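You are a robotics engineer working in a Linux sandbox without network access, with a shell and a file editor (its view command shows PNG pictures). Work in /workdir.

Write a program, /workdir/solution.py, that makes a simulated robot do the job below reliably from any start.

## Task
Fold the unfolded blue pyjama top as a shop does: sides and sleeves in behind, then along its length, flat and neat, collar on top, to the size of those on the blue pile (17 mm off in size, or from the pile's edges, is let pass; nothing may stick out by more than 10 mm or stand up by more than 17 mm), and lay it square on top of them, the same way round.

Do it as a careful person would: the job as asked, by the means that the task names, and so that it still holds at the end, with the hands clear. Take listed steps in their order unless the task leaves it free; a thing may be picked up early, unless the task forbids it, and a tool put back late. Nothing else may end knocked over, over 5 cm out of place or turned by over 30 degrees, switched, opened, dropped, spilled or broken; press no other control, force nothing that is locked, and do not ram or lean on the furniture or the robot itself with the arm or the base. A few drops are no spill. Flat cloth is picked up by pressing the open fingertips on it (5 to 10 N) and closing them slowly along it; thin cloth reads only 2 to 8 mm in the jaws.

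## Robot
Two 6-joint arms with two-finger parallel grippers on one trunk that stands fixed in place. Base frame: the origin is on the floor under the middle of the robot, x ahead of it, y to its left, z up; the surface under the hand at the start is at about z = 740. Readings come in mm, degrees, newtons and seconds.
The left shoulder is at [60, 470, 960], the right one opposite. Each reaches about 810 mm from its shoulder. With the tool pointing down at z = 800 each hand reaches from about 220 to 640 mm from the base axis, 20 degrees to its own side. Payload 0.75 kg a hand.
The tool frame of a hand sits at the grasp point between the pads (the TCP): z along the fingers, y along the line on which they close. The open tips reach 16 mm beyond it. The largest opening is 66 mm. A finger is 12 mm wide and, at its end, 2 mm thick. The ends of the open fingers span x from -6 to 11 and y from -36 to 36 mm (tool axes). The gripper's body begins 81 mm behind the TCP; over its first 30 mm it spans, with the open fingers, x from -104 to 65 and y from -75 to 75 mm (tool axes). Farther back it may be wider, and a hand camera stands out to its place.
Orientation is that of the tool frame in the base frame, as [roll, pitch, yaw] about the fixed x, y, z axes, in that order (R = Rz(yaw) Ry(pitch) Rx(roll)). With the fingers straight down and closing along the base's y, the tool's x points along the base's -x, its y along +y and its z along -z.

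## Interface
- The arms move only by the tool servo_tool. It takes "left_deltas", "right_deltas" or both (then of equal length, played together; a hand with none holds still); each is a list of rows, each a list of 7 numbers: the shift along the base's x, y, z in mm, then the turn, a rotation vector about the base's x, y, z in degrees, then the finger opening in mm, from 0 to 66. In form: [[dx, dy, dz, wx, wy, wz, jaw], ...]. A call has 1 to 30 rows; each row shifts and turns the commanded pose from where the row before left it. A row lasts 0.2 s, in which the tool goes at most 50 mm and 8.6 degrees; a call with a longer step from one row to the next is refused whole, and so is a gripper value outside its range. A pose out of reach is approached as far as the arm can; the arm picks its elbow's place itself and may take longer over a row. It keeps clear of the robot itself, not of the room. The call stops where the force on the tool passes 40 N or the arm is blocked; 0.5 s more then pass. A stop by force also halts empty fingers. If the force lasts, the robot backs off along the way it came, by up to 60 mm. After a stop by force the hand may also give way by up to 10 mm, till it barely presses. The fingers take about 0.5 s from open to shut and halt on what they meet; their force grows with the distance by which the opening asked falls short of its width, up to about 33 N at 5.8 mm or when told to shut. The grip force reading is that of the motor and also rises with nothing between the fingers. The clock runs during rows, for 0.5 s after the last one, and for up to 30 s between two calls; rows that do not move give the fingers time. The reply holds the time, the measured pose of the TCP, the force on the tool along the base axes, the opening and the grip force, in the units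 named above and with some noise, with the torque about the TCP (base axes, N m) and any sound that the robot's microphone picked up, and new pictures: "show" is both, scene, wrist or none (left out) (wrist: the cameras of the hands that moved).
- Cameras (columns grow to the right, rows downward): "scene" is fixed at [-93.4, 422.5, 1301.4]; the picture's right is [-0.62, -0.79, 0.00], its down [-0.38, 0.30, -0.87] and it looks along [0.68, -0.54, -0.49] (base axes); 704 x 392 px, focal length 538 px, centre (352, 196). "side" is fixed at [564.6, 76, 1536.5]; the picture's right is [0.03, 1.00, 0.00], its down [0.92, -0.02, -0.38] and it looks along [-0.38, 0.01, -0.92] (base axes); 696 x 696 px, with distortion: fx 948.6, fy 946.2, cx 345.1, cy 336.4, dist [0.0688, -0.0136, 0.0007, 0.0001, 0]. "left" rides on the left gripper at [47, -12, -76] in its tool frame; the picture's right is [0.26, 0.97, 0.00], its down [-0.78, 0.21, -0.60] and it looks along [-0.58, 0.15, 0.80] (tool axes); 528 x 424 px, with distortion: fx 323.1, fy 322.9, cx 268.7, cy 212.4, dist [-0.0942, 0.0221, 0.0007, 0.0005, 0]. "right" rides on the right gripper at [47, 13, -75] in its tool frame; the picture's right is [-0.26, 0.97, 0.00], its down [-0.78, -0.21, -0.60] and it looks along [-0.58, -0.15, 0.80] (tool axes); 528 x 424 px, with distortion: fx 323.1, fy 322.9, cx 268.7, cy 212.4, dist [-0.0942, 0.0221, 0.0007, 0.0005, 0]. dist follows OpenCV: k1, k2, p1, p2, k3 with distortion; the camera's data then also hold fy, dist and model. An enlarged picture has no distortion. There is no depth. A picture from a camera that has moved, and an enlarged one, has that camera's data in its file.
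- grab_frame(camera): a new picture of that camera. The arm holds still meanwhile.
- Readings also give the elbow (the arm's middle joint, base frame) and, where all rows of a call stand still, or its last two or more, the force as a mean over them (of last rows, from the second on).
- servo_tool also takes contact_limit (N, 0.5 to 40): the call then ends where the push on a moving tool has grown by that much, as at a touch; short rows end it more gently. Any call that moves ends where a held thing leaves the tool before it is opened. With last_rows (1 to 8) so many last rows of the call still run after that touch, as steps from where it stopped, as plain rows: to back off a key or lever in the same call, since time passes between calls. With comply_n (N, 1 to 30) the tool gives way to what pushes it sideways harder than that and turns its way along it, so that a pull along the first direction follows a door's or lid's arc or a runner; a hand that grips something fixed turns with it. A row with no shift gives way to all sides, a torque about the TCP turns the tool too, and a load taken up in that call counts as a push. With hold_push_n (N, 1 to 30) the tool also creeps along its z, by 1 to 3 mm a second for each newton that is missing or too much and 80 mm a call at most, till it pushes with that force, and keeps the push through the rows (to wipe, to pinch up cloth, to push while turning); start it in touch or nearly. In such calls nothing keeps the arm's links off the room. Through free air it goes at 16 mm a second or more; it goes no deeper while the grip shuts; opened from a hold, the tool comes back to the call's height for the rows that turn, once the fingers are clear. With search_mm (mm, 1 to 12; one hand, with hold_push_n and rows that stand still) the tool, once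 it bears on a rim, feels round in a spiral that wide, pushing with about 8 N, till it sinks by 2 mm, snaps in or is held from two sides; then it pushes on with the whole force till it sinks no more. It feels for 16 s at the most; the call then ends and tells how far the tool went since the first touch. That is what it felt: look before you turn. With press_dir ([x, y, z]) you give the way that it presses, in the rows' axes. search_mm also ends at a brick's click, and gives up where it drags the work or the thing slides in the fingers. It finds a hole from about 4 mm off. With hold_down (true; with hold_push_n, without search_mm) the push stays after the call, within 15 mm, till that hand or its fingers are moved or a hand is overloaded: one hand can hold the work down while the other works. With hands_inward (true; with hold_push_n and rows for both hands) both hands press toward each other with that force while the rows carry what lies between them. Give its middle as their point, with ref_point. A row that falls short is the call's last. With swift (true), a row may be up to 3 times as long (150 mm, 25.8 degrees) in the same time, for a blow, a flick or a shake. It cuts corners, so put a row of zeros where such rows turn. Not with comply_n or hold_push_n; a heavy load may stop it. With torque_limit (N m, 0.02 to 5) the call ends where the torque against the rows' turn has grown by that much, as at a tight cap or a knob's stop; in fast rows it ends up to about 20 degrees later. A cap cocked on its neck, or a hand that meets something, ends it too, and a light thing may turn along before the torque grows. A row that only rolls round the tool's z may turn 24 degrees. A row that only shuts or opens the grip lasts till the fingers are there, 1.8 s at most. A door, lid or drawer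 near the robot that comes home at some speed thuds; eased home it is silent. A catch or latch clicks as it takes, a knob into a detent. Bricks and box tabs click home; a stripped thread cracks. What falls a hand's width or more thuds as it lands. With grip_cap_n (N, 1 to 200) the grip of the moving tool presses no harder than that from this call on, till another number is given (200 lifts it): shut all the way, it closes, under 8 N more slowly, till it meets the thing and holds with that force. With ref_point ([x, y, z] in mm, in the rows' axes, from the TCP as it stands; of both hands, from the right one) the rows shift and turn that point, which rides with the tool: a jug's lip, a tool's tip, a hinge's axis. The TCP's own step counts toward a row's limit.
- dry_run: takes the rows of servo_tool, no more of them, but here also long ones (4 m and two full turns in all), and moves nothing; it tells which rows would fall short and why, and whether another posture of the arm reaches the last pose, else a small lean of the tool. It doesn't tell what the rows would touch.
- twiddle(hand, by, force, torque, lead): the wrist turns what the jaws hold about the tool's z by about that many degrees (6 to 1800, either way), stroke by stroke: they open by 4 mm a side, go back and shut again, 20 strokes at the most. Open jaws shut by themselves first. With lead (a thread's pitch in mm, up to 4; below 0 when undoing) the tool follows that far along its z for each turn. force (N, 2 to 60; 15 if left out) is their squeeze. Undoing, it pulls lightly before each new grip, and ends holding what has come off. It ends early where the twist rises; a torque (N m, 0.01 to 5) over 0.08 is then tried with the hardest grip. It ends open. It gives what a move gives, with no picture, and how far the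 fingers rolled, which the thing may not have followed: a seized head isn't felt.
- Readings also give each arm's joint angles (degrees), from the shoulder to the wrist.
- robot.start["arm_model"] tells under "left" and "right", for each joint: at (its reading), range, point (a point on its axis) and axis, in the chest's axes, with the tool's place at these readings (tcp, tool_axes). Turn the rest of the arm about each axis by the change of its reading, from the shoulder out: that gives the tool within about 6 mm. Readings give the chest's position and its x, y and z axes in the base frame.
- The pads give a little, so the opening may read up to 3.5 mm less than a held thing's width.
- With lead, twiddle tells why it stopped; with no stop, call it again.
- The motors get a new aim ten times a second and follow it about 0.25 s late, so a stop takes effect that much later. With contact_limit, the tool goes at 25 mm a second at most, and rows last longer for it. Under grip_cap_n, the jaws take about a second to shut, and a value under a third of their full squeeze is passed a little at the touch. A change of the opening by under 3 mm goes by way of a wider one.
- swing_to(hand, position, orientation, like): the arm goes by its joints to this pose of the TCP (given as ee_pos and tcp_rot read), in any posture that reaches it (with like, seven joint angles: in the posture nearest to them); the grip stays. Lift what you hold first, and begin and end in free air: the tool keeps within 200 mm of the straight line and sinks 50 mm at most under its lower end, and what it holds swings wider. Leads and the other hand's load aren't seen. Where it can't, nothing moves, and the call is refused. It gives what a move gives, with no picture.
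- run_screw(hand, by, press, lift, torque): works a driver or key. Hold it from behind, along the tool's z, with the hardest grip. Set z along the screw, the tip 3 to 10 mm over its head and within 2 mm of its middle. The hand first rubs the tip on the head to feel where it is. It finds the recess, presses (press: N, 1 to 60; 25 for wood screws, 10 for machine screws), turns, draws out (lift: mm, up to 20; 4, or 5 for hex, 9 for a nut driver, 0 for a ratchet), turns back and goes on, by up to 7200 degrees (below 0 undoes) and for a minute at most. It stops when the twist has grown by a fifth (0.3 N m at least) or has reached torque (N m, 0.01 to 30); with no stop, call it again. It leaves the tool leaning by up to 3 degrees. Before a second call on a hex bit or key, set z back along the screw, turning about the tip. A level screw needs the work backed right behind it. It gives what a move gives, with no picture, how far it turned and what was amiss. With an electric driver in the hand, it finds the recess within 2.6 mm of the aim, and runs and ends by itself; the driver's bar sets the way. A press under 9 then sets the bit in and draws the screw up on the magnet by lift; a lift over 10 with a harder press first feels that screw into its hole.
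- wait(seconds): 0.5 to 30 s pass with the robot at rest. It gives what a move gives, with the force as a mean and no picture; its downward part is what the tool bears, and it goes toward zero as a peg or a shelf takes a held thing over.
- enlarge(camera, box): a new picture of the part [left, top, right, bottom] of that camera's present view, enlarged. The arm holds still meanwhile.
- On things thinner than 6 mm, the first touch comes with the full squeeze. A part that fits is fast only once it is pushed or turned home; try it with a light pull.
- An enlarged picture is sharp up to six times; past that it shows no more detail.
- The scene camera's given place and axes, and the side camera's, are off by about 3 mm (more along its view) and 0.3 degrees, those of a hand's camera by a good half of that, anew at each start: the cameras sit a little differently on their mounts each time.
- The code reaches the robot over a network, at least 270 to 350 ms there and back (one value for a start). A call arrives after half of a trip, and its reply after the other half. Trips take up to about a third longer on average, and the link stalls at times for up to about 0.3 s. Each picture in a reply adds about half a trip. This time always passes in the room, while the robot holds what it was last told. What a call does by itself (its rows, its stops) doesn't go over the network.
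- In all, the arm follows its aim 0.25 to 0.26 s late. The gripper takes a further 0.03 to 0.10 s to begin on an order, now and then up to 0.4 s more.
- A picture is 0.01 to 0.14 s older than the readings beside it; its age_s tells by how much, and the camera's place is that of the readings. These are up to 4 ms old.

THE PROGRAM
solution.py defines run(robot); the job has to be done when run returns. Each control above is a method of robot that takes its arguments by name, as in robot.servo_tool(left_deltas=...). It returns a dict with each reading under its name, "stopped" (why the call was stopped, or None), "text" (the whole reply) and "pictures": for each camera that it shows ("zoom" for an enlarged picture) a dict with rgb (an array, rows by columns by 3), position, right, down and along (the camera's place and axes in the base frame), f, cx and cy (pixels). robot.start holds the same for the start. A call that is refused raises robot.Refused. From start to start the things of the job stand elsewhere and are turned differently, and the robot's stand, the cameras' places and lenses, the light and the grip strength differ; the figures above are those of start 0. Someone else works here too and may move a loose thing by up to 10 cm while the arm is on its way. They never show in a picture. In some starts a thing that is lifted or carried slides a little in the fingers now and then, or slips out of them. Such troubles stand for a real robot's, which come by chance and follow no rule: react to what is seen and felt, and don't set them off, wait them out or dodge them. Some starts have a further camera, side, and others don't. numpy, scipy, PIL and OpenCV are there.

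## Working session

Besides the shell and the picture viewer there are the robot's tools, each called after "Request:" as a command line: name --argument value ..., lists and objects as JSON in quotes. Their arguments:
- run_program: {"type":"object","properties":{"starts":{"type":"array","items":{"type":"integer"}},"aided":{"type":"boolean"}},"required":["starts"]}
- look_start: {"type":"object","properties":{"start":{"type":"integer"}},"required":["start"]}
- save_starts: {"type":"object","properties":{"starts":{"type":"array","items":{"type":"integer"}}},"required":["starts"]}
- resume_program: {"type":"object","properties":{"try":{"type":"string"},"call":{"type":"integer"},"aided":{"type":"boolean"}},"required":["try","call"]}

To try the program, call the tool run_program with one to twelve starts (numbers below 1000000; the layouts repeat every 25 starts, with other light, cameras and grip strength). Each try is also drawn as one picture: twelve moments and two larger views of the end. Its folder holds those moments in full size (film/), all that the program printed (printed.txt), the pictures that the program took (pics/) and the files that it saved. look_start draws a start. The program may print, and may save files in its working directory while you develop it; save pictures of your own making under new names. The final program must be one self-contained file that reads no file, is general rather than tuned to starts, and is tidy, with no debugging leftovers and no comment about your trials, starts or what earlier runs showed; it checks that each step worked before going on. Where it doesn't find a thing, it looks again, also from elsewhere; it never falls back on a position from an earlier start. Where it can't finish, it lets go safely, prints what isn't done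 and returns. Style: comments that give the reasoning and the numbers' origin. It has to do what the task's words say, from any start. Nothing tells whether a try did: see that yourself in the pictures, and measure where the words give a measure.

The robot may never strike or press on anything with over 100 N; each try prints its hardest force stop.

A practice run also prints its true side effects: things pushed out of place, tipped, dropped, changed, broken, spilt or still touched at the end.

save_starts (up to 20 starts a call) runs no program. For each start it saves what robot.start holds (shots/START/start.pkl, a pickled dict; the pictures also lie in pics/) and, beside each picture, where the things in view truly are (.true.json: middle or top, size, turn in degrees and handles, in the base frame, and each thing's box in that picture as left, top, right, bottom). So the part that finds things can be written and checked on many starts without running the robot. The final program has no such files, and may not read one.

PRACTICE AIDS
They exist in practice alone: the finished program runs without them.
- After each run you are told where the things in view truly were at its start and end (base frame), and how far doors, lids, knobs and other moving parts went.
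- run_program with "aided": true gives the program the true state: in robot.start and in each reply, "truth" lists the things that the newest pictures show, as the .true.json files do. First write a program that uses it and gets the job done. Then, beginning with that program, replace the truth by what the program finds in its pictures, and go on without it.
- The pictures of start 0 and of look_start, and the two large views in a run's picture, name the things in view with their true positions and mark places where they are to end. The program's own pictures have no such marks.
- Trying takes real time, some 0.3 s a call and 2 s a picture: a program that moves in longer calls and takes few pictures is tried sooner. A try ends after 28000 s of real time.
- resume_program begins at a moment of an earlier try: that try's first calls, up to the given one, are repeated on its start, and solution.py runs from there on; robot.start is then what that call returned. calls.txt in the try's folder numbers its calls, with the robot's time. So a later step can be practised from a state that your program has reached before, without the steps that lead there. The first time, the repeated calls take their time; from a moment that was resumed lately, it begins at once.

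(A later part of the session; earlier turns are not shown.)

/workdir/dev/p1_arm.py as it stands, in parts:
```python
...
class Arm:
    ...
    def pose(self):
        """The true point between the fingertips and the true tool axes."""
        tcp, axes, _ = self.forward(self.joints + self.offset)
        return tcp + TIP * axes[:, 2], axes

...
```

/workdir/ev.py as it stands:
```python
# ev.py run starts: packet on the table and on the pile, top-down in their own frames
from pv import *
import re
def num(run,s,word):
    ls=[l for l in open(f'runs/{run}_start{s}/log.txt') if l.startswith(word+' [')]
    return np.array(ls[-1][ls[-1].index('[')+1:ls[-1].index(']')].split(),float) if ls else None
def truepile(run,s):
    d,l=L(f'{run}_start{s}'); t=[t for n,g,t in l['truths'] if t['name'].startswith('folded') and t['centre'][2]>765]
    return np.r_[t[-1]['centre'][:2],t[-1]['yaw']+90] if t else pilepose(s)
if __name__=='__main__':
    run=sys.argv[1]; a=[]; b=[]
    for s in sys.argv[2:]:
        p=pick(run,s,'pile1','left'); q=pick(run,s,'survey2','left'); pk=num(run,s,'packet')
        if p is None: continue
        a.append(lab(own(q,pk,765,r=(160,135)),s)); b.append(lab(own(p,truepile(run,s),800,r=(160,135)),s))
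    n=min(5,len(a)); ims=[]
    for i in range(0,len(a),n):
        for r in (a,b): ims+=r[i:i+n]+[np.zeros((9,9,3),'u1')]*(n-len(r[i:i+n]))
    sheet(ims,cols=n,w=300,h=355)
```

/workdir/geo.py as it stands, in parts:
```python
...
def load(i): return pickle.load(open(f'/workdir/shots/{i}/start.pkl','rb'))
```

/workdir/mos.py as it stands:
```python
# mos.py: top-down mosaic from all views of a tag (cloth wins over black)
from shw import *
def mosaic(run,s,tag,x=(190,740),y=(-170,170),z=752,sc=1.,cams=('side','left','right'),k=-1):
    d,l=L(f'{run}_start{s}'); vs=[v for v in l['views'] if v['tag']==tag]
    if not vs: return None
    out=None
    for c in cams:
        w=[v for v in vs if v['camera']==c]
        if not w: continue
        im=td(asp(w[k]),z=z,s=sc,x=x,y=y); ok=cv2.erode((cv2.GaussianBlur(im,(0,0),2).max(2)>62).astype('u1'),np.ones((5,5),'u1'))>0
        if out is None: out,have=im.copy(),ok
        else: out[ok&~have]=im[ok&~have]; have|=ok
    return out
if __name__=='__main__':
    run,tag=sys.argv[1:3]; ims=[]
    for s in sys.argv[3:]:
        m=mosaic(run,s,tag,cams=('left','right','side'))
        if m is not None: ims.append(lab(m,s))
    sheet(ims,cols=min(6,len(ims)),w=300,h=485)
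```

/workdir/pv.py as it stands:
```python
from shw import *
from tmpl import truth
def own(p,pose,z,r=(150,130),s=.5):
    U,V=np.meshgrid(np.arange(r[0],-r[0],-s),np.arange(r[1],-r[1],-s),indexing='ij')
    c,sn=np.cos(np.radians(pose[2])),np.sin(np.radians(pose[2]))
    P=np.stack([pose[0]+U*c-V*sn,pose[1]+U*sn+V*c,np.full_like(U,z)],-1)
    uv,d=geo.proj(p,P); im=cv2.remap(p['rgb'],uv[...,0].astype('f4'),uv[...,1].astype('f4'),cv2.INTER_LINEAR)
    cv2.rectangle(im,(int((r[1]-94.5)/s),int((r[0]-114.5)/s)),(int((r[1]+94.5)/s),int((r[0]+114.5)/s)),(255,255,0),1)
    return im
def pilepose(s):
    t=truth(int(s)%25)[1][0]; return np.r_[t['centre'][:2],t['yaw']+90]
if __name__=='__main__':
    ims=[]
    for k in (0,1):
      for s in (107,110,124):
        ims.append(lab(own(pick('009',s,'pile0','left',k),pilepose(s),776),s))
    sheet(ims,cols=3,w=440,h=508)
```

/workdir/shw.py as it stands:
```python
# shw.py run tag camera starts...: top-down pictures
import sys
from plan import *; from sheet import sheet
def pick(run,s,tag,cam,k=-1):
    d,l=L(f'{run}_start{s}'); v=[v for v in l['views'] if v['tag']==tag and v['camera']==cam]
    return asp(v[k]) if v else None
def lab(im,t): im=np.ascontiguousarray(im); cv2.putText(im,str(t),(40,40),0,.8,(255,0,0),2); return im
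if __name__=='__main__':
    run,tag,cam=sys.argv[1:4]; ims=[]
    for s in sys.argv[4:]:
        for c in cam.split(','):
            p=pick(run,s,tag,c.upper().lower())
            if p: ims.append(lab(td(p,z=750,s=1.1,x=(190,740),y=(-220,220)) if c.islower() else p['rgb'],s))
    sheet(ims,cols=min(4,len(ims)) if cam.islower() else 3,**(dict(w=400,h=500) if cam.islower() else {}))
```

View /workdir/pics/a.png

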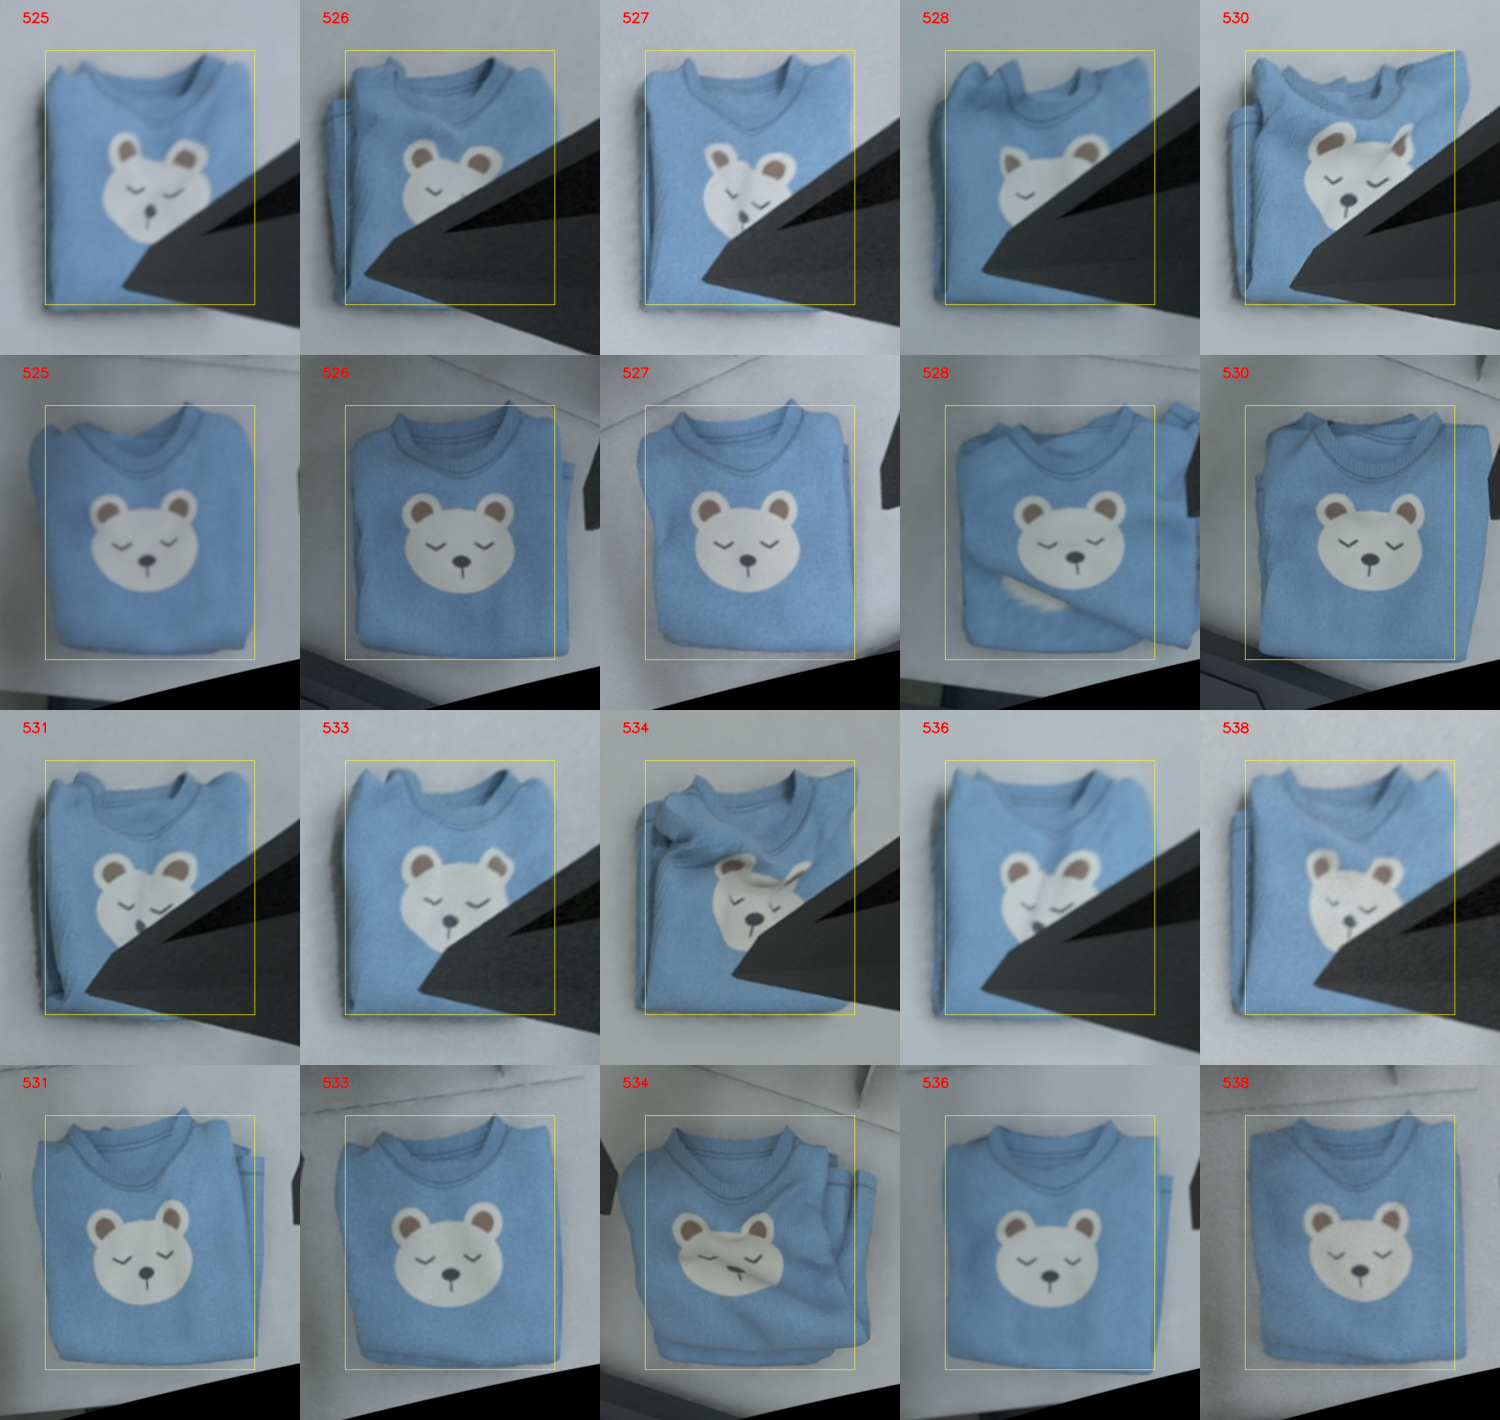

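```bash
cd /workdir && cat > sh.py <<'E'
# sh.py run starts: hem middle / shoulder middle / neck through the carry, in the packet's or pile's frame
from ev import *
np.set_printoptions(precision=0,suppress=True,linewidth=200)
def fr(p,pose):
    c,s=np.cos(np.radians(pose[2])),np.sin(np.radians(pose[2])); p=np.array(p,float); d=p[...,:2]-pose[:2]
    return np.stack([d[...,0]*c+d[...,1]*s,-d[...,0]*s+d[...,1]*c,p[...,2]-740],-1)
run=sys.argv[1]
for s in sys.argv[2:]:
    d,l=L(f'{run}_start{s}'); pk=num(run,s,'packet'); pl=truepile(run,s); seen=None; print(s)
    for n,g,t in l['truths']:
        if t['name'].startswith('unf') and 'own_corners' in t:
            if g=='survey2': seen=pk
            if g=='bring': seen=pl
            if seen is not None:
                oc=fr(t['own_corners'],seen); print(' ',n,g.ljust(8),*oc,'| hem',oc[:2].mean(0),'sh',oc[2:].mean(0),'nk',fr(t['neck'],seen))
E
python3 sh.py 020 531 536 533 | cut -c1-190; python3 - <<'E'
import pickle
l=pickle.load(open('/workdir/runs/020_start531/log.pkl','rb'))
print(l['truths'][-1]); print([t for n,g,t in l['truths'] if t['name'].startswith('unf')][-1])
E
```

```text
531
  37 survey2  [69. 88.  5.] [ 74. -76.   6.] [ 63. -35.   5.] [56. 51. 10.] | hem [72.  6.  6.] sh [59.  8.  8.] nk [112.  12.   2.]
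  38 survey2  [69. 88.  5.] [ 74. -76.   6.] [ 63. -35.   5.] [56. 51. 10.] | hem [72.  6.  6.] sh [59.  8.  8.] nk [112.  12.   2.]
  39 survey2  [69. 88.  5.] [ 74. -76.   6.] [ 63. -35.   5.] [56. 51. 10.] | hem [72.  6.  6.] sh [59.  8.  8.] nk [112.  12.   2.]
  40 pile2    [69. 88.  5.] [ 74. -76.   6.] [ 63. -35.   5.] [56. 51. 10.] | hem [72.  6.  6.] sh [59.  8.  8.] nk [112.  12.   2.]
  41 hover    [69. 88.  5.] [ 74. -76.   6.] [ 63. -35.   5.] [56. 51. 10.] | hem [72.  6.  6.] sh [59.  8.  8.] nk [112.  12.   2.]
  42 hover    [69. 88.  5.] [ 74. -76.   6.] [ 63. -35.   5.] [56. 51. 10.] | hem [72.  6.  6.] sh [59.  8.  8.] nk [112.  12.   2.]
  43 down     [68. 88.  6.] [ 75. -76.   6.] [ 63. -35.   5.] [56. 52. 10.] | hem [72.  6.  6.] sh [59.  9.  8.] nk [111.  13.   2.]
  44 press    [68. 88.  6.] [ 75. -76.   6.] [ 63. -35.   5.] [56. 51. 10.] | hem [72.  6.  6.] sh [59.  8.  8.] nk [111.  13.   2.]
  45 close    [70. 79.  6.] [ 74. -77.   6.] [ 64. -35.   5.] [60. 43. 10.] | hem [72.  1.  6.] sh [62.  4.  8.] nk [114.  11.   2.]
  46 hang     [63. 90. 59.] [ 79. -53.   6.] [ 65. -11.   5.] [55. 61. 37.] | hem [71. 18. 32.] sh [60. 25. 21.] nk [111.  41.  19.]
  47 hang     [63. 90. 60.] [ 79. -53.   6.] [ 65. -11.   5.] [55. 61. 38.] | hem [71. 18. 33.] sh [60. 25. 22.] nk [111.  41.  19.]
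  48 bring    [ 41. -46. 123.] [  71. -143.    5.] [  56. -109.   23.] [ 40. -77.  99.] | hem [ 56. -95.  64.] sh [ 48. -93.  61.] nk [ 86. -68.  67.]
  49 lay3     [55. 84. 65.] [ 75. -81.  49.] [ 58. -33.  46.] [45. 48. 56.] | hem [65.  2. 57.] sh [52.  7. 51.] nk [101.  28.  43.]
  50 open3    [57. 85. 47.] [ 75. -81.  49.] [ 58. -33.  46.] [45. 51. 54.] | hem [66.  2. 48.] sh [51.  9. 50.] nk [104.  26.  43.]
  51 open3    [57. 85. 47.] [ 75. -81.  49.] [ 58. -33.  46.] [45. 51. 54.] | hem [66.  2. 48.] sh [51.  9. 50.] nk [104.  26.  43.]
  52 pile1    [57. 85. 47.] [ 75. -81.  49.] [ 58. -33.  46.] [45. 51. 54.] | hem [66.  2. 48.] sh [51.  9. 50.] nk [104.  26.  43.]
  53 pile1    [57. 85. 47.] [ 75. -81.  49.] [ 58. -33.  46.] [45. 51. 54.] | hem [66.  2. 48.] sh [51.  9. 50.] nk [104.  26.  43.]
  54 s_pile   [57. 85. 47.] [ 75. -81.  49.] [ 58. -33.  46.] [45. 51. 54.] | hem [66.  2. 48.] sh [51.  9. 50.] nk [104.  26.  43.]
  55 s_pile   [57. 85. 47.] [ 75. -81.  49.] [ 58. -33.  46.] [45. 51. 54.] | hem [66.  2. 48.] sh [51.  9. 50.] nk [104.  26.  43.]
  56 t_p      [57. 85. 47.] [ 75. -81.  49.] [ 58. -33.  46.] [45. 51. 54.] | hem [66.  2. 48.] sh [51.  9. 50.] nk [104.  26.  43.]
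  57 t_p      [57. 85. 47.] [ 75. -81.  49.] [ 58. -33.  46.] [45. 52. 54.] | hem [66.  2. 48.] sh [51.  9. 50.] nk [104.  26.  43.]
  58 t_p      [57. 85. 47.] [ 75. -81.  49.] [ 58. -33.  46.] [45. 52. 54.] | hem [66.  2. 48.] sh [51.  9. 50.] nk [104.  26.  43.]
  59 t_i      [57. 85. 47.] [ 75. -81.  49.] [ 58. -33.  46.] [45. 52. 54.] | hem [66.  2. 48.] sh [51.  9. 50.] nk [104.  26.  43.]
  60 t_i      [57. 85. 47.] [ 75. -81.  49.] [ 58. -33.  46.] [45. 52. 54.] | hem [66.  2. 48.] sh [51.  9. 50.] nk [104.  26.  43.]
  61 t_i      [57. 85. 47.] [ 75. -81.  49.] [ 58. -33.  46.] [45. 52. 54.] | hem [66.  2. 48.] sh [51.  9. 50.] nk [104.  26.  43.]
  62 t_o      [57. 85. 47.] [ 75. -81.  49.] [ 58. -33.  46.] [45. 52. 54.] | hem [66.  2. 48.] sh [51.  9. 50.] nk [104.  26.  43.]
  63 t_o      [57. 85. 47.] [ 75. -81.  49.] [ 58. -33.  46.] [45. 52. 54.] | hem [66.  2. 48.] sh [51.  9. 50.] nk [104.  27.  43.]
  64 t_o      [57. 85. 47.] [ 75. -81.  49.] [ 58. -33.  46.] [45. 52. 54.] | hem [66.  2. 48.] sh [51.  9. 50.] nk [104.  27.  43.]
  65 pile3    [57. 85. 47.] [ 75. -81.  49.] [ 58. -33.  46.] [45. 52. 54.] | hem [66.  2. 48.] sh [51.  9. 50.] nk [104.  27.  43.]
536
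  37 survey2  [65. 79.  5.] [ 60. -83.   5.] [ 57. -69.  18.] [52. 38.  6.] | hem [62. -2.  5.] sh [ 55. -16.  12.] nk [103.  -1.   2.]
  38 survey2  [65. 79.  5.] [ 60. -83.   5.] [ 57. -69.  18.] [52. 38.  6.] | hem [62. -2.  5.] sh [ 55. -16.  12.] nk [103.  -1.   2.]
  39 survey2  [65. 79.  5.] [ 60. -83.   5.] [ 57. -69.  18.] [52. 38.  6.] | hem [62. -2.  5.] sh [ 55. -16.  12.] nk [103.  -1.   2.]
  40 pile2    [65. 79.  5.] [ 60. -83.   5.] [ 57. -69.  18.] [52. 38.  6.] | hem [62. -2.  5.] sh [ 55. -16.  12.] nk [103.  -1.   2.]
  41 hover    [65. 79.  5.] [ 60. -83.   5.] [ 57. -69.  18.] [52. 38.  6.] | hem [62. -2.  5.] sh [ 55. -16.  12.] nk [103.  -1.   2.]
  42 hover    [65. 79.  5.] [ 60. -83.   5.] [ 57. -69.  18.] [52. 38.  6.] | hem [62. -2.  5.] sh [ 55. -16.  12.] nk [103.  -1.   2.]
  43 down     [65. 79.  5.] [ 60. -83.   5.] [ 57. -69.  18.] [52. 38.  6.] | hem [62. -2.  5.] sh [ 55. -16.  12.] nk [103.  -1.   2.]
  44 press    [65. 79.  6.] [ 60. -83.   5.] [ 57. -69.  18.] [51. 38.  6.] | hem [62. -2.  6.] sh [ 54. -16.  12.] nk [103.   0.   2.]
  45 close    [62. 77.  5.] [ 61. -84.   5.] [ 59. -71.  18.] [53. 34.  6.] | hem [61. -4.  5.] sh [ 56. -19.  12.] nk [103.   0.   2.]
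  46 hang     [44. 94. 37.] [ 61. -59.   5.] [ 59. -46.  18.] [43. 54. 26.] | hem [53. 17. 21.] sh [51.  4. 22.] nk [91. 31.  5.]
  47 hang     [44. 94. 38.] [ 61. -59.   5.] [ 59. -46.  18.] [43. 54. 27.] | hem [53. 17. 22.] sh [51.  4. 22.] nk [91. 31.  5.]
  48 bring    [ 31. -40.  82.] [  60. -162.    5.] [  57. -153.   18.] [ 43. -79.  75.] | hem [  46. -101.   44.] sh [  50. -116.   46.] nk [ 81. -93.  42.]
  49 lay3     [53. 65. 45.] [ 51. -95.  47.] [ 49. -85.  61.] [45. 28. 51.] | hem [ 52. -15.  46.] sh [ 47. -29.  56.] nk [92. -0. 43.]
  50 open3    [52. 65. 45.] [ 51. -95.  47.] [ 49. -85.  61.] [45. 27. 51.] | hem [ 51. -15.  46.] sh [ 47. -29.  56.] nk [93. -1. 43.]
  51 open3    [52. 65. 45.] [ 51. -95.  47.] [ 49. -85.  61.] [45. 27. 51.] | hem [ 51. -15.  46.] sh [ 47. -29.  56.] nk [93. -1. 43.]
  52 pile1    [52. 65. 45.] [ 51. -95.  47.] [ 49. -85.  61.] [45. 27. 51.] | hem [ 51. -15.  46.] sh [ 47. -29.  56.] nk [93. -1. 43.]
  53 pile1    [52. 65. 45.] [ 51. -95.  47.] [ 49. -85.  61.] [45. 27. 51.] | hem [ 51. -15.  46.] sh [ 47. -29.  56.] nk [93. -1. 43.]
  54 s_pile   [52. 65. 45.] [ 51. -95.  47.] [ 49. -85.  61.] [45. 27. 51.] | hem [ 51. -15.  46.] sh [ 47. -29.  56.] nk [93. -1. 43.]
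  55 s_pile   [52. 65. 45.] [ 51. -95.  47.] [ 49. -85.  61.] [45. 27. 51.] | hem [ 51. -15.  46.] sh [ 47. -29.  56.] nk [93. -1. 43.]
  56 t_i      [52. 65. 45.] [ 51. -95.  47.] [ 49. -85.  61.] [45. 27. 51.] | hem [ 51. -15.  46.] sh [ 47. -29.  56.] nk [93. -1. 43.]
  57 t_i      [53. 65. 45.] [ 51. -95.  47.] [ 49. -85.  61.] [45. 27. 51.] | hem [ 52. -15.  46.] sh [ 47. -29.  56.] nk [93. -1. 43.]
  58 t_i      [53. 65. 45.] [ 51. -95.  47.] [ 49. -85.  61.] [45. 27. 51.] | hem [ 52. -15.  46.] sh [ 47. -29.  56.] nk [93. -1. 43.]
  59 t_c      [53. 65. 45.] [ 51. -95.  47.] [ 49. -85.  61.] [45. 27. 51.] | hem [ 52. -15.  46.] sh [ 47. -29.  56.] nk [93. -1. 43.]
  60 t_c      [79. 50. 45.] [  50. -100.   45.] [ 50. -91.  60.] [64. 16. 54.] | hem [ 65. -25.  45.] sh [ 57. -38.  57.] nk [101. -16.  43.]
  61 t_c      [79. 50. 45.] [  50. -100.   45.] [ 50. -91.  60.] [64. 16. 54.] | hem [ 65. -25.  45.] sh [ 57. -38.  57.] nk [101. -16.  43.]
  62 t_s      [79. 50. 45.] [  50. -100.   45.] [ 50. -91.  60.] [64. 16. 54.] | hem [ 65. -25.  45.] sh [ 57. -38.  57.] nk [101. -16.  43.]
  63 t_s      [79. 50. 45.] [  50. -100.   46.] [ 49. -90.  60.] [64. 17. 54.] | hem [ 65. -25.  46.] sh [ 56. -37.  57.] nk [101. -16.  43.]
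  64 t_s      [79. 50. 45.] [  50. -100.   46.] [ 49. -90.  60.] [64. 17. 54.] | hem [ 65. -25.  46.] sh [ 56. -37.  57.] nk [101. -16.  43.]
  65 pile3    [79. 50. 45.] [  50. -100.   46.] [ 49. -90.  60.] [64. 17. 54.] | hem [ 65. -25.  46.] sh [ 56. -37.  57.] nk [101. -16.  43.]
533
  37 survey2  [68. 72.  8.] [ 69. -80.   5.] [20.  1. 21.] [61. 20. 11.] | hem [69. -4.  6.] sh [41. 11. 16.] nk [105.  -8.   2.]
  38 survey2  [68. 72.  8.] [ 69. -80.   5.] [20.  1. 21.] [61. 20. 11.] | hem [69. -4.  6.] sh [41. 11. 16.] nk [105.  -8.   2.]
  39 survey2  [68. 72.  8.] [ 69. -80.   5.] [20.  1. 21.] [61. 20. 11.] | hem [69. -4.  6.] sh [41. 11. 16.] nk [105.  -8.   2.]
  40 pile2    [68. 72.  8.] [ 69. -80.   5.] [20.  1. 21.] [61. 20. 11.] | hem [69. -4.  6.] sh [41. 11. 16.] nk [105.  -8.   2.]
  41 hover    [68. 72.  8.] [ 69. -80.   5.] [20.  1. 21.] [61. 20. 11.] | hem [69. -4.  6.] sh [41. 11. 16.] nk [105.  -8.   2.]
  42 hover    [68. 72.  8.] [ 69. -80.   5.] [20.  1. 21.] [61. 20. 11.] | hem [69. -4.  6.] sh [41. 11. 16.] nk [105.  -8.   2.]
  43 down     [68. 72.  8.] [ 69. -80.   5.] [20.  1. 21.] [61. 20. 11.] | hem [69. -4.  6.] sh [41. 11. 16.] nk [105.  -8.   2.]
  44 press    [67. 72.  9.] [ 69. -79.   5.] [19.  1. 20.] [61. 20. 11.] | hem [68. -4.  7.] sh [40. 11. 16.] nk [103.  -6.   2.]
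  45 close    [61. 65.  8.] [ 70. -83.   5.] [25. -3. 20.] [63. 13. 11.] | hem [66. -9.  6.] sh [44.  5. 16.] nk [104.  -8.   2.]
  46 hang     [57. 72. 64.] [ 73. -60.   5.] [22. 14. 28.] [58. 33. 31.] | hem [65.  6. 34.] sh [40. 24. 30.] nk [105.  18.  21.]
  47 hang     [57. 72. 65.] [ 73. -60.   5.] [22. 14. 28.] [58. 33. 31.] | hem [65.  6. 35.] sh [40. 24. 30.] nk [105.  17.  22.]
  48 bring    [ 45. -50. 127.] [  72. -132.    7.] [  15. -101.   69.] [ 46. -78.  86.] | hem [ 59. -91.  67.] sh [ 31. -89.  78.] nk [ 92. -74.  66.]
  49 lay3     [60. 72. 48.] [ 75. -80.  47.] [17. -4. 54.] [55. 21. 47.] | hem [68. -4. 48.] sh [36.  8. 50.] nk [100.   6.  43.]
  50 open3    [61. 72. 47.] [ 75. -80.  47.] [17. -5. 53.] [55. 21. 48.] | hem [68. -4. 47.] sh [36.  8. 50.] nk [104.   5.  43.]
  51 open3    [61. 72. 47.] [ 75. -80.  47.] [17. -5. 53.] [55. 21. 48.] | hem [68. -4. 47.] sh [36.  8. 50.] nk [104.   5.  43.]
  52 pile1    [61. 72. 47.] [ 75. -80.  47.] [17. -5. 53.] [55. 21. 48.] | hem [68. -4. 47.] sh [36.  8. 50.] nk [104.   5.  43.]
  53 pile1    [61. 72. 47.] [ 75. -80.  47.] [17. -5. 53.] [55. 21. 48.] | hem [68. -4. 47.] sh [36.  8. 50.] nk [104.   5.  43.]
  54 s_pile   [61. 72. 47.] [ 75. -80.  47.] [17. -5. 53.] [55. 21. 48.] | hem [68. -4. 47.] sh [36.  8. 50.] nk [104.   5.  43.]
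  55 s_pile   [61. 72. 47.] [ 75. -80.  47.] [17. -5. 53.] [55. 21. 48.] | hem [68. -4. 47.] sh [36.  8. 50.] nk [104.   5.  43.]
  56 t_o      [61. 72. 47.] [ 75. -80.  47.] [17. -5. 53.] [55. 21. 48.] | hem [68. -4. 47.] sh [36.  8. 50.] nk [104.   5.  43.]
  57 t_o      [61. 72. 47.] [ 75. -80.  47.] [17. -4. 53.] [55. 21. 47.] | hem [68. -4. 47.] sh [36.  8. 50.] nk [105.   6.  43.]
  58 t_o      [61. 72. 47.] [ 75. -80.  47.] [17. -4. 53.] [55. 21. 47.] | hem [68. -4. 47.] sh [36.  8. 50.] nk [105.   6.  43.]
  59 t_i      [61. 72. 47.] [ 75. -80.  47.] [17. -4. 53.] [55. 21. 47.] | hem [68. -4. 47.] sh [36.  8. 50.] nk [105.   6.  43.]
  60 t_i      [61. 72. 47.] [ 75. -80.  47.] [17. -4. 53.] [55. 21. 47.] | hem [68. -4. 47.] sh [36.  8. 50.] nk [104.   6.  43.]
  61 t_i      [61. 72. 47.] [ 75. -80.  47.] [17. -4. 53.] [55. 21. 47.] | hem [68. -4. 47.] sh [36.  8. 50.] nk [104.   6.  43.]
  62 t_p      [61. 72. 47.] [ 75. -80.  47.] [17. -4. 53.] [55. 21. 47.] | hem [68. -4. 47.] sh [36.  8. 50.] nk [104.   6.  43.]
  63 t_p      [61. 72. 47.] [ 75. -80.  47.] [17. -4. 53.] [55. 21. 47.] | hem [68. -4. 47.] sh [36.  8. 50.] nk [105.   8.  43.]
  64 t_p      [61. 72. 47.] [ 75. -80.  47.] [17. -4. 53.] [55. 21. 47.] | hem [68. -4. 47.] sh [36.  8. 50.] nk [105.   8.  43.]
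  65 pile3    [61. 72. 47.] [ 75. -80.  47.] [17. -4. 53.] [55. 21. 47.] | hem [68. -4. 47.] sh [36.  8. 50.] nk [105.   8.  43.]
(65, 'pile3', {'name': 'small brown box right top flap', 'centre': [876.0, 120.0, 747.0], 'handles': [[848.0, 120.0, 747.0]], 'moves': 'turns', 'axis': [0.0, 1.0, 0.03], 'pivot': [913.0, 120.0, 747.0], 'now': -0.0, 'shut_open': [90.0, 0.0]})
{'name': 'unfolded blue pyjama top', 'centre': [345.0, 399.0, 795.0], 'corners': [[241.0, 310.0, 798.0], [457.0, 319.0, 795.0], [453.0, 494.0, 795.0], [253.0, 487.0, 793.0]], 'top_z': 822.0, 'own_corners': [[422.0, 473.0, 787.0], [422.0, 306.0, 789.0], [410.0, 355.0, 786.0], [406.0, 441.0, 794.0]], 'lies_open': 0.3, 'neck': [462.0, 410.0, 783.0]}
```

```bash
cd /workdir && cat runs/020_start531/log.txt | grep -v truth | cut -c1-200; ls runs/020_start531 runs/020_start531/film
```

```text
#1 2.0s rt4 calibrate calibrate | l [ 270.5  114.9 1146.5] e=[ 0.5 -0.1 -3.5] F=[-0.2  1.8 -3.1] gap=66.1 | r [ 268.9 -164.3 1147.4] e=[-1.1  0.7 -2.6] F=[-2.5 -4.7 -2.9] gap=66.1
#2 5.0s rt9 calibrate calibrate | l [329.4 135.4 860.5] e=[-0.6  0.4  0.5] F=[ 0.8 -0.9  2. ] gap=66.1 | r [ 327.9 -184.1  860.4] e=[-2.1  0.9  0.4] F=[0.3 0.5 2.2] gap=66.1
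#3 7.3s rt13 calibrate calibrate | l [430.3 134.3 902.3] e=[ 0.3 -0.7  2.3] F=[-5.2  4.6 -1.1] gap=66.1 | r [ 431.2 -185.4  899.6] e=[ 1.2 -0.4 -0.4] F=[-4.9 -2.3 -0.8] gap=66.1
top [659.  -52.    5.1  -0.2   0.1] 1.0 738.6331413009932 [ 1.3  0.2  0.  -0.4 -1.2 -3.7] [-0.1  1.  -0.7 -1.9  3.1  0.5]
#4 10.7s rt17 look_down_on pile0 | l [ 341.3  380.5 1118.3] e=[ 1.3  0.5 -1.7] F=[-0.1 -1.1 -1.5] gap=66.1
pile [359.8 389.7  -7.5  -0.3] [0.9675324675324676, 0.8387096774193549]
#5 14.7s rt21 square_up reach | l [472.4  46.7 753.1] e=[-2.  -0.2  4.5] F=[ 0.1 -0.4  0.9] gap=0.0 | r [ 496.5 -184.9  751.2] e=[ 1.6 -2.7  2.6] F=[0.2 0.5 0.9] gap=0.0
#6 17.8s rt46 square_up slide | l [526.   61.3 740.8] e=[51.6 14.4 -7.9] F=[-5.6  3.6  5.7] gap=0.0 | r [ 528.7 -168.5  736.2] e=[ 33.8  13.7 -12.4] F=[-6.3 -3.1  6.2] gap=0.0
#7 19.0s rt57 square_up slide | l [523.6  61.9 768.4] e=[-2.4  0.6 -7.4] F=[-0.6  0.2 -2.3] gap=0.0 | r [ 527.6 -168.4  768.3] e=[-1.1  0.1 -2.9] F=[-0.5  0.8 -2.1] gap=0.0
#8 21.8s rt62 survey survey0 | l [ 327.7  187.2 1026.9] e=[-2.3 -2.8  6.9] F=[ 3.4 -2.8  1.7] gap=66.1 | r [ 330.6 -191.  1023.6] e=[ 0.6 -1.   3.6] F=[3.2 3.  0.1] gap=66.1
squared [703.  -49.4   1.1  -0.2   0.1] [706.  -50.    0.   -0.2   0.1] 0.8991596638655462
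#10 25.1s rt66 hover hover | l [362.9 203.3 833.3] e=[1.5 4.1 4.7] F=[ 0.4 -0.7  1.5] gap=39.9 | r [ 371.8 -311.7  830.7] e=[ 0.9 -1.   2.1] F=[0.  0.4 2.2] gap=39.9
#11 26.5s rt69 hover hover | l [360.1 200.1 778.5] e=[-1.2  0.8 -0.1] F=[ 0.3 -1.2  1.4] gap=39.9 | r [ 370.  -309.7  779.5] e=[-0.9  1.   0.9] F=[1.3 0.5 2. ] gap=39.9
  refit [0.4 1.5 0. ] 69
  refit [ 0.2 -0.4  0. ] 72
#12 28.5s rt73 close_on down | l [360.4 200.6 744.6] e=[-1.5 -0.1 -0. ] F=[ 1.  -1.7  1.5] gap=39.9 | r [ 368.6 -312.3  745.1] e=[-2.5 -1.2  0.5] F=[1.1 0.4 1.2] gap=39.9
#13 31.3s rt112 close_on press | l [361.6 200.2 740.4] e=[-0.4 -0.5 -4.2] F=[-0.5 -0.2  9.4] gap=39.9 | r [ 368.4 -312.   738.1] e=[-2.7 -0.9 -6.5] F=[-2.4 -1.3  8.4] gap=39.9
#14 32.9s rt139 close_on close | l [361.6 185.3 740.5] e=[  0.  -14.9   0.1] F=[-2.7  3.8  6.8] gap=2.4 | r [ 371.9 -295.1  738. ] e=[ 3.4 16.9 -0.1] F=[-3.3 -2.3 10.1] gap=2.1
#15 36.6s rt189 fold_side over | r [370.2 -29.9 799.5] e=[-0.4  0.8  6.9] F=[-3.7 -4.7 -0.3] gap=2.1
#16 38.4s rt213 fold_side over | r [343.   -3.6 757.1] e=[-2.1  0.5  0.5] F=[-0.1  0.5  1.7] gap=2.1
#17 39.9s rt229 fold_side open | r [343.6   7.9 757.5] e=[-1.3  0.   0.9] F=[-2.4 -5.6  0.9] gap=30.1
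#18 42.5s rt258 fold_side open | r [ 330.  -220.1  899.2] e=[ 0.  -0.1 -0.8] F=[ 2.1  2.9 -1.5] gap=66.1
#19 45.7s rt321 fold_side over | l [372.6 -79.9 801.6] e=[1.  0.6 9.1] F=[-3.6  7.   0.2] gap=2.1
#20 47.5s rt348 fold_side over | l [ 341.8 -108.9  755.6] e=[-0.3 -0.7 -1. ] F=[-0.3  1.4  1.5] gap=2.1
#21 49.2s rt375 fold_side open | l [ 341.6 -118.7  753.2] e=[-0.7  1.5 -3.4] F=[ 0.4  0.1 -0.2] gap=30.1
#22 52.2s rt393 fold_side open | l [331.3 217.2 900.2] e=[ 1.3 -2.8  0.2] F=[ 2.1 -2.  -1.1] gap=66.1
#23 53.8s rt396 survey survey1 | l [ 331.9  187.2 1018.6] e=[ 1.9 -2.8 -1.4] F=[ 0.   1.2 -1.7] gap=66.1 | r [ 329.7 -190.1 1020.7] e=[-0.3 -0.1  0.7] F=[-0.1 -0.2 -1.8] gap=66.1
strip [706.  -51.8   0.1  87.2  85.   86.   96.6  93.3  86.1] 0.8949416342412452
#25 59.2s rt402 hover hover | l [279.8  25.6 842.6] e=[0.9 1.6 1.7] F=[-0.5  2.6 -0.1] gap=40.9 | r [ 281.7 -129.1  841.3] e=[ 2.5 -0.   0.4] F=[0.6 0.6 2. ] gap=40.9
#26 60.6s rt405 hover hover | l [277.4  25.8 783.3] e=[-1.5  1.7 -2.6] F=[ 0.9 -1.2  0.9] gap=40.9 | r [ 278.2 -129.4  784.7] e=[-0.9 -0.3 -1.2] F=[0.7 1.  1.7] gap=40.9
#27 62.6s rt413 close_on down | l [279.1  22.5 749.2] e=[ 0.2 -1.6  2.3] F=[-0.3 -1.2  0.8] gap=40.9 | r [ 278.6 -131.4  747.4] e=[-0.5 -2.3  0.5] F=[ 0.6 -0.4  2. ] gap=40.9
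#28 65.4s rt454 close_on press | l [278.9  24.  741.3] e=[ 0.  -0.1 -5.6] F=[-0.1  1.2  8.3] gap=40.9 | r [ 277.2 -131.8  740. ] e=[-2.  -2.7 -6.9] F=[0.3 1.1 2.5] gap=40.9
#29 67.0s rt483 close_on close | l [295.2  16.8 741.5] e=[16.3 -7.2  0.2] F=[-3.4  4.1  8.5] gap=3.8 | r [ 295.5 -122.2  740.8] e=[18.3  9.6  0.9] F=[-3.9 -2.9 11.2] gap=3.8
#30 69.7s rt522 fold_lengthwise raise | l [202.1  17.6 890.2] e=[-2.4 -0.8  1.5] F=[ 0.7 -3.8 -1.4] gap=3.5 | r [ 204.9 -123.2  895.6] e=[0.2 0.5 6.9] F=[ 2.8  3.9 -1.3] gap=3.8
hem [533.5 -58.4  -0.5  92.6  91.6] [535.  -54.9   0.1  91.9  89.1] 244
#32 73.4s rt569 fold_lengthwise flip | l [492.    9.2 803.1] e=[0.7 2.2 6.5] F=[-6.1  5.3 -1.2] gap=3.5 | r [ 491.1 -133.4  798.1] e=[1.  1.7 1.5] F=[-3.3 -3.2  0.3] gap=3.5
#33 74.8s rt588 fold_lengthwise lay | l [494.6   5.  779.4] e=[ 0.4 -2.   2.7] F=[ 1.3 -1.7  2.2] gap=3.5 | r [ 494.5 -134.   776.9] e=[1.4 1.1 0.2] F=[-4.1 -1.3  1.6] gap=3.5
#34 76.5s rt613 fold_lengthwise open2 | l [508.9  10.6 776.9] e=[ 0.6 -2.6  0.3] F=[-4.8  5.   0.4] gap=30.4 | r [ 505.3 -144.5  772.3] e=[-1.8 -3.  -4.3] F=[ 1.3  1.8 -0.6] gap=29.7
#35 78.6s rt641 fold_lengthwise sweep | l [547.5   9.  769.9] e=[-2.8  0.1 -3.7] F=[-5.7  5.   0.4] gap=30.4 | r [ 550.8 -139.2  774.4] e=[ 1.6 -1.4  0.7] F=[-4.3 -2.1  1.6] gap=29.7
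#36 84.8s rt677 fold_lengthwise up2 | l [423.  126.  935.4] e=[ 3.  -4.  -4.6] F=[ 3.8 -3.1  0.1] gap=66.1 | r [ 420.6 -130.6  933.9] e=[ 0.6 -0.6 -6.1] F=[ 4.2  3.9 -0.5] gap=65.5
#37 86.7s rt681 survey survey2 | l [ 331.9  188.1 1021.5] e=[ 1.9 -1.9  1.5] F=[ 4.5 -3.3  0.4] gap=66.1 | r [ 330.3 -188.8 1020.3] e=[0.3 1.2 0.3] F=[3.2 3.1 0.8] gap=65.5
packet [460.  -57.3  -1.1 233.1 192.3] 0.9700598802395209
#39 89.2s rt684 do_job survey2 | r [ 280.5 -300.3 1000. ] e=[ 0.5 -0.3  0. ] F=[2.9 1.4 0.9] gap=65.5
#40 91.4s rt687 look_down_on pile2 | l [ 347.6  374.2 1118.6] e=[ 3.6 -0.9 -1.4] F=[-3.3  0.9 -3.1] gap=66.1
pile [360.2 389.5  -7.5  -0.4] [0.948051948051948, 0.8311688311688312]
#41 94.9s rt691 hover hover | l [464.6  28.  864.3] e=[-1.6 -1.7  7.5] F=[-5.2  4.7  0.1] gap=53.9
#42 96.3s rt693 hover hover | l [464.6  29.7 804.1] e=[-1.6 -0.   2.2] F=[ 1.6 -1.9  2.5] gap=53.9
#43 98.3s rt702 close_on down | l [465.3  33.1 749.6] e=[-0.9  3.4 -3.3] F=[-3.6  3.3  1. ] gap=53.9
#44 101.1s rt736 close_on press | l [466.7  32.2 746.6] e=[ 0.5  2.4 -6.3] F=[-8.3  6.3  7.5] gap=54.2
#45 103.7s rt784 close_on close | l [470.8   1.5 744.6] e=[  4.1 -30.7  -2. ] F=[2.  0.2 8.7] gap=7.3
#46 105.4s rt820 carry hang | l [465.3   6.7 806.8] e=[-0.3  4.  -6.9] F=[-0.3  0.4 -2.6] gap=6.3
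#48 109.1s rt895 carry bring | l [343.6 314.4 875.8] e=[-0.1 -0.4 12.2] F=[ 3.1 -0.6 -1.6] gap=6.3
#49 112.1s rt962 carry lay3 | l [366.8 460.6 816.2] e=[-3.   1.7 -0.5] F=[-3.5 -0.6  1.5] gap=6.3
#50 113.9s rt990 carry open3 | l [369.5 480.6 816.6] e=[-2.5  1.8 -0. ] F=[-3.4 -2.1  0.7] gap=49.7
#51 115.5s rt994 carry open3 | l [374.7 494.5 886.5] e=[ 1.5  3.7 -0.2] F=[-0.5 -0.6 -2.7] gap=49.7
#52 117.9s rt997 look_down_on pile1 | l [ 356.9  369.  1114.7] e=[12.9 -6.1 -5.3] F=[-4.3  2.2 -3.4] gap=65.8
placed [  1.7  -2.3  -1.2 222.4 197.7] cov 0.7349397590361446
#54 121.8s rt1002 side_view s_pile | r [305.3  92.9 809.3] e=[ 2.1 -1.7  9.3] F=[-1.3 -4.2  2.1] gap=65.5
#55 123.8s rt1005 side_view s_pile | r [435.6 103.2 806.2] e=[0.9 2.9 6.2] F=[-5.2 -5.9  1.5] gap=65.5
#56 127.6s rt1008 treat t_p | l [343.4 462.3 855.2] e=[-9.8 -0.4  4.6] F=[ 0.6 -0.7  2.4] gap=29.7
#57 130.6s rt1032 treat t_p | l [349.6 463.5 842.6] e=[-3.6  0.8  1.9] F=[ 0.5  0.4 -2.5] gap=29.7
#59 132.3s rt1035 treat t_i | l [350.7 473.6 841.9] e=[-3.7 -1.   1.3] F=[-2.1 -0.6  0.3] gap=29.7
#60 135.6s rt1057 treat t_i | l [344.6 400.4 843. ] e=[-1.9  0.4  2.4] F=[-0.9  0.5 -3.2] gap=29.7
#62 137.3s rt1060 treat t_o | l [349.8 424.4 843.4] e=[ 0.6 -0.5  2.8] F=[ 1.8 -0.2 -1. ] gap=29.7
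#63 140.5s rt1091 treat t_o | l [354.2 494.8 840.7] e=[-2.3  0.3  0.1] F=[-0.9  0.4 -1.7] gap=29.7
#65 144.6s rt1096 look_down_on pile3 | l [ 358.2  369.1 1112.6] e=[14.2 -6.1 -7.4] F=[-4.6  1.3 -3.4] gap=65.8
runs/020_start531:
calls.txt
film
film.png
log.pkl
log.txt
pics
printed.txt
solution.py

runs/020_start531/film:
00_0s.png
01_15s.png
02_28s.png
03_42s.png
04_54s.png
05_65s.png
06_85s.png
07_95s.png
08_105s.png
09_118s.png
10_136s.png
11_145s.png
```

```bash
cd /workdir && grep truth runs/020_start531/log.txt | head -30 | cut -c1-170; python3 mos.py 020 survey1 525 526 527 531 533 536
```

```text
   truth [[646, 121, 742], [679, -210, 742], [343, -330, 743], [292, 172, 743]] neck [230.0, -88.0, 742.0] top 749.0 open 1.0
   truth [[696, 122, 742], [700, -211, 742], [367, -304, 743], [353, 199, 742]] neck [272.0, -54.0, 742.0] top 748.0 open 1.0
   truth [[700, 122, 742], [702, -210, 742], [368, -303, 743], [353, 200, 741]] neck [272.0, -54.0, 742.0] top 748.0 open 1.0
   truth [[700, 122, 742], [702, -210, 742], [370, -301, 741], [354, 200, 741]] neck [272.0, -54.0, 742.0] top 748.0 open 1.0
   truth [[699, 123, 742], [703, -210, 742], [373, -292, 741], [355, 191, 741]] neck [277.0, -51.0, 742.0] top 750.0 open 1.0
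   truth [[699, 123, 742], [707, -156, 754], [369, -27, 803], [355, 190, 741]] neck [276.0, -51.0, 742.0] top 811.0 open 0.82
   truth [[699, 123, 742], [696, -131, 748], [342, -1, 760], [355, 190, 741]] neck [275.0, -50.0, 742.0] top 768.0 open 0.77
   truth [[699, 123, 742], [697, -131, 747], [366, 13, 759], [356, 189, 741]] neck [275.0, -50.0, 742.0] top 766.0 open 0.78
   truth [[704, 62, 749], [697, -131, 747], [367, -8, 759], [372, -74, 802]] neck [274.0, -50.0, 742.0] top 812.0 open 0.58
   truth [[691, 34, 751], [697, -130, 747], [360, -11, 756], [341, -104, 756]] neck [274.0, -50.0, 742.0] top 768.0 open 0.52
   truth [[691, 35, 751], [697, -130, 747], [360, -11, 756], [351, -111, 753]] neck [274.0, -50.0, 742.0] top 767.0 open 0.52
   truth [[691, 35, 750], [697, -131, 747], [361, -10, 757], [354, -112, 756]] neck [274.0, -50.0, 742.0] top 767.0 open 0.52
   truth [[691, 35, 750], [697, -131, 747], [360, -10, 756], [354, -112, 756]] neck [274.0, -50.0, 742.0] top 767.0 open 0.52
   truth [[691, 35, 750], [697, -131, 747], [359, -10, 756], [353, -112, 756]] neck [274.0, -50.0, 742.0] top 767.0 open 0.53
   truth [[686, 34, 747], [689, -129, 747], [355, -9, 758], [354, -111, 756]] neck [276.0, -49.0, 751.0] top 767.0 open 0.5
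   truth [[530, 29, 747], [533, -134, 747], [241, -11, 835], [247, -110, 841]] neck [183.0, -49.0, 899.0] top 910.0 open 0.43
   truth [[530, 28, 749], [533, -134, 747], [522, -93, 745], [519, -10, 750]] neck [477.0, -59.0, 803.0] top 824.0 open 0.24
   truth [[530, 28, 747], [533, -134, 746], [522, -93, 744], [519, -10, 749]] neck [480.0, -61.0, 786.0] top 804.0 open 0.25
   truth [[531, 29, 746], [534, -135, 747], [522, -93, 745], [518, -8, 750]] neck [482.0, -53.0, 775.0] top 811.0 open 0.25
   truth [[530, 29, 745], [534, -135, 746], [522, -93, 745], [517, -7, 750]] neck [571.0, -46.0, 742.0] top 787.0 open 0.28
   truth [[531, 29, 745], [533, -135, 746], [522, -93, 745], [517, -7, 750]] neck [572.0, -47.0, 742.0] top 787.0 open 0.29
   truth [[530, 29, 746], [534, -135, 746], [522, -93, 745], [517, -6, 750]] neck [571.0, -46.0, 742.0] top 785.0 open 0.29
   truth [[530, 29, 746], [534, -135, 746], [522, -93, 745], [517, -7, 750]] neck [571.0, -46.0, 742.0] top 785.0 open 0.29
   truth [[531, 20, 746], [533, -136, 746], [523, -94, 745], [521, -15, 750]] neck [574.0, -48.0, 742.0] top 785.0 open 0.27
   truth [[525, 31, 799], [538, -112, 746], [525, -70, 745], [516, 3, 777]] neck [572.0, -18.0, 759.0] top 835.0 open 0.25
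   truth [[525, 31, 800], [538, -112, 746], [525, -70, 745], [516, 3, 778]] neck [572.0, -18.0, 759.0] top 836.0 open 0.25
   truth [[392, 344, 863], [412, 244, 745], [400, 280, 763], [388, 313, 839]] neck [434.0, 317.0, 807.0] top 903.0 open 0.19
   truth [[420, 472, 805], [422, 306, 789], [410, 355, 786], [406, 437, 796]] neck [459.0, 411.0, 783.0] top 843.0 open 0.28
   truth [[422, 473, 787], [422, 306, 789], [410, 355, 786], [406, 440, 794]] neck [462.0, 409.0, 783.0] top 828.0 open 0.29
   truth [[422, 473, 787], [422, 306, 789], [410, 355, 786], [406, 441, 794]] neck [462.0, 409.0, 783.0] top 824.0 open 0.3
```

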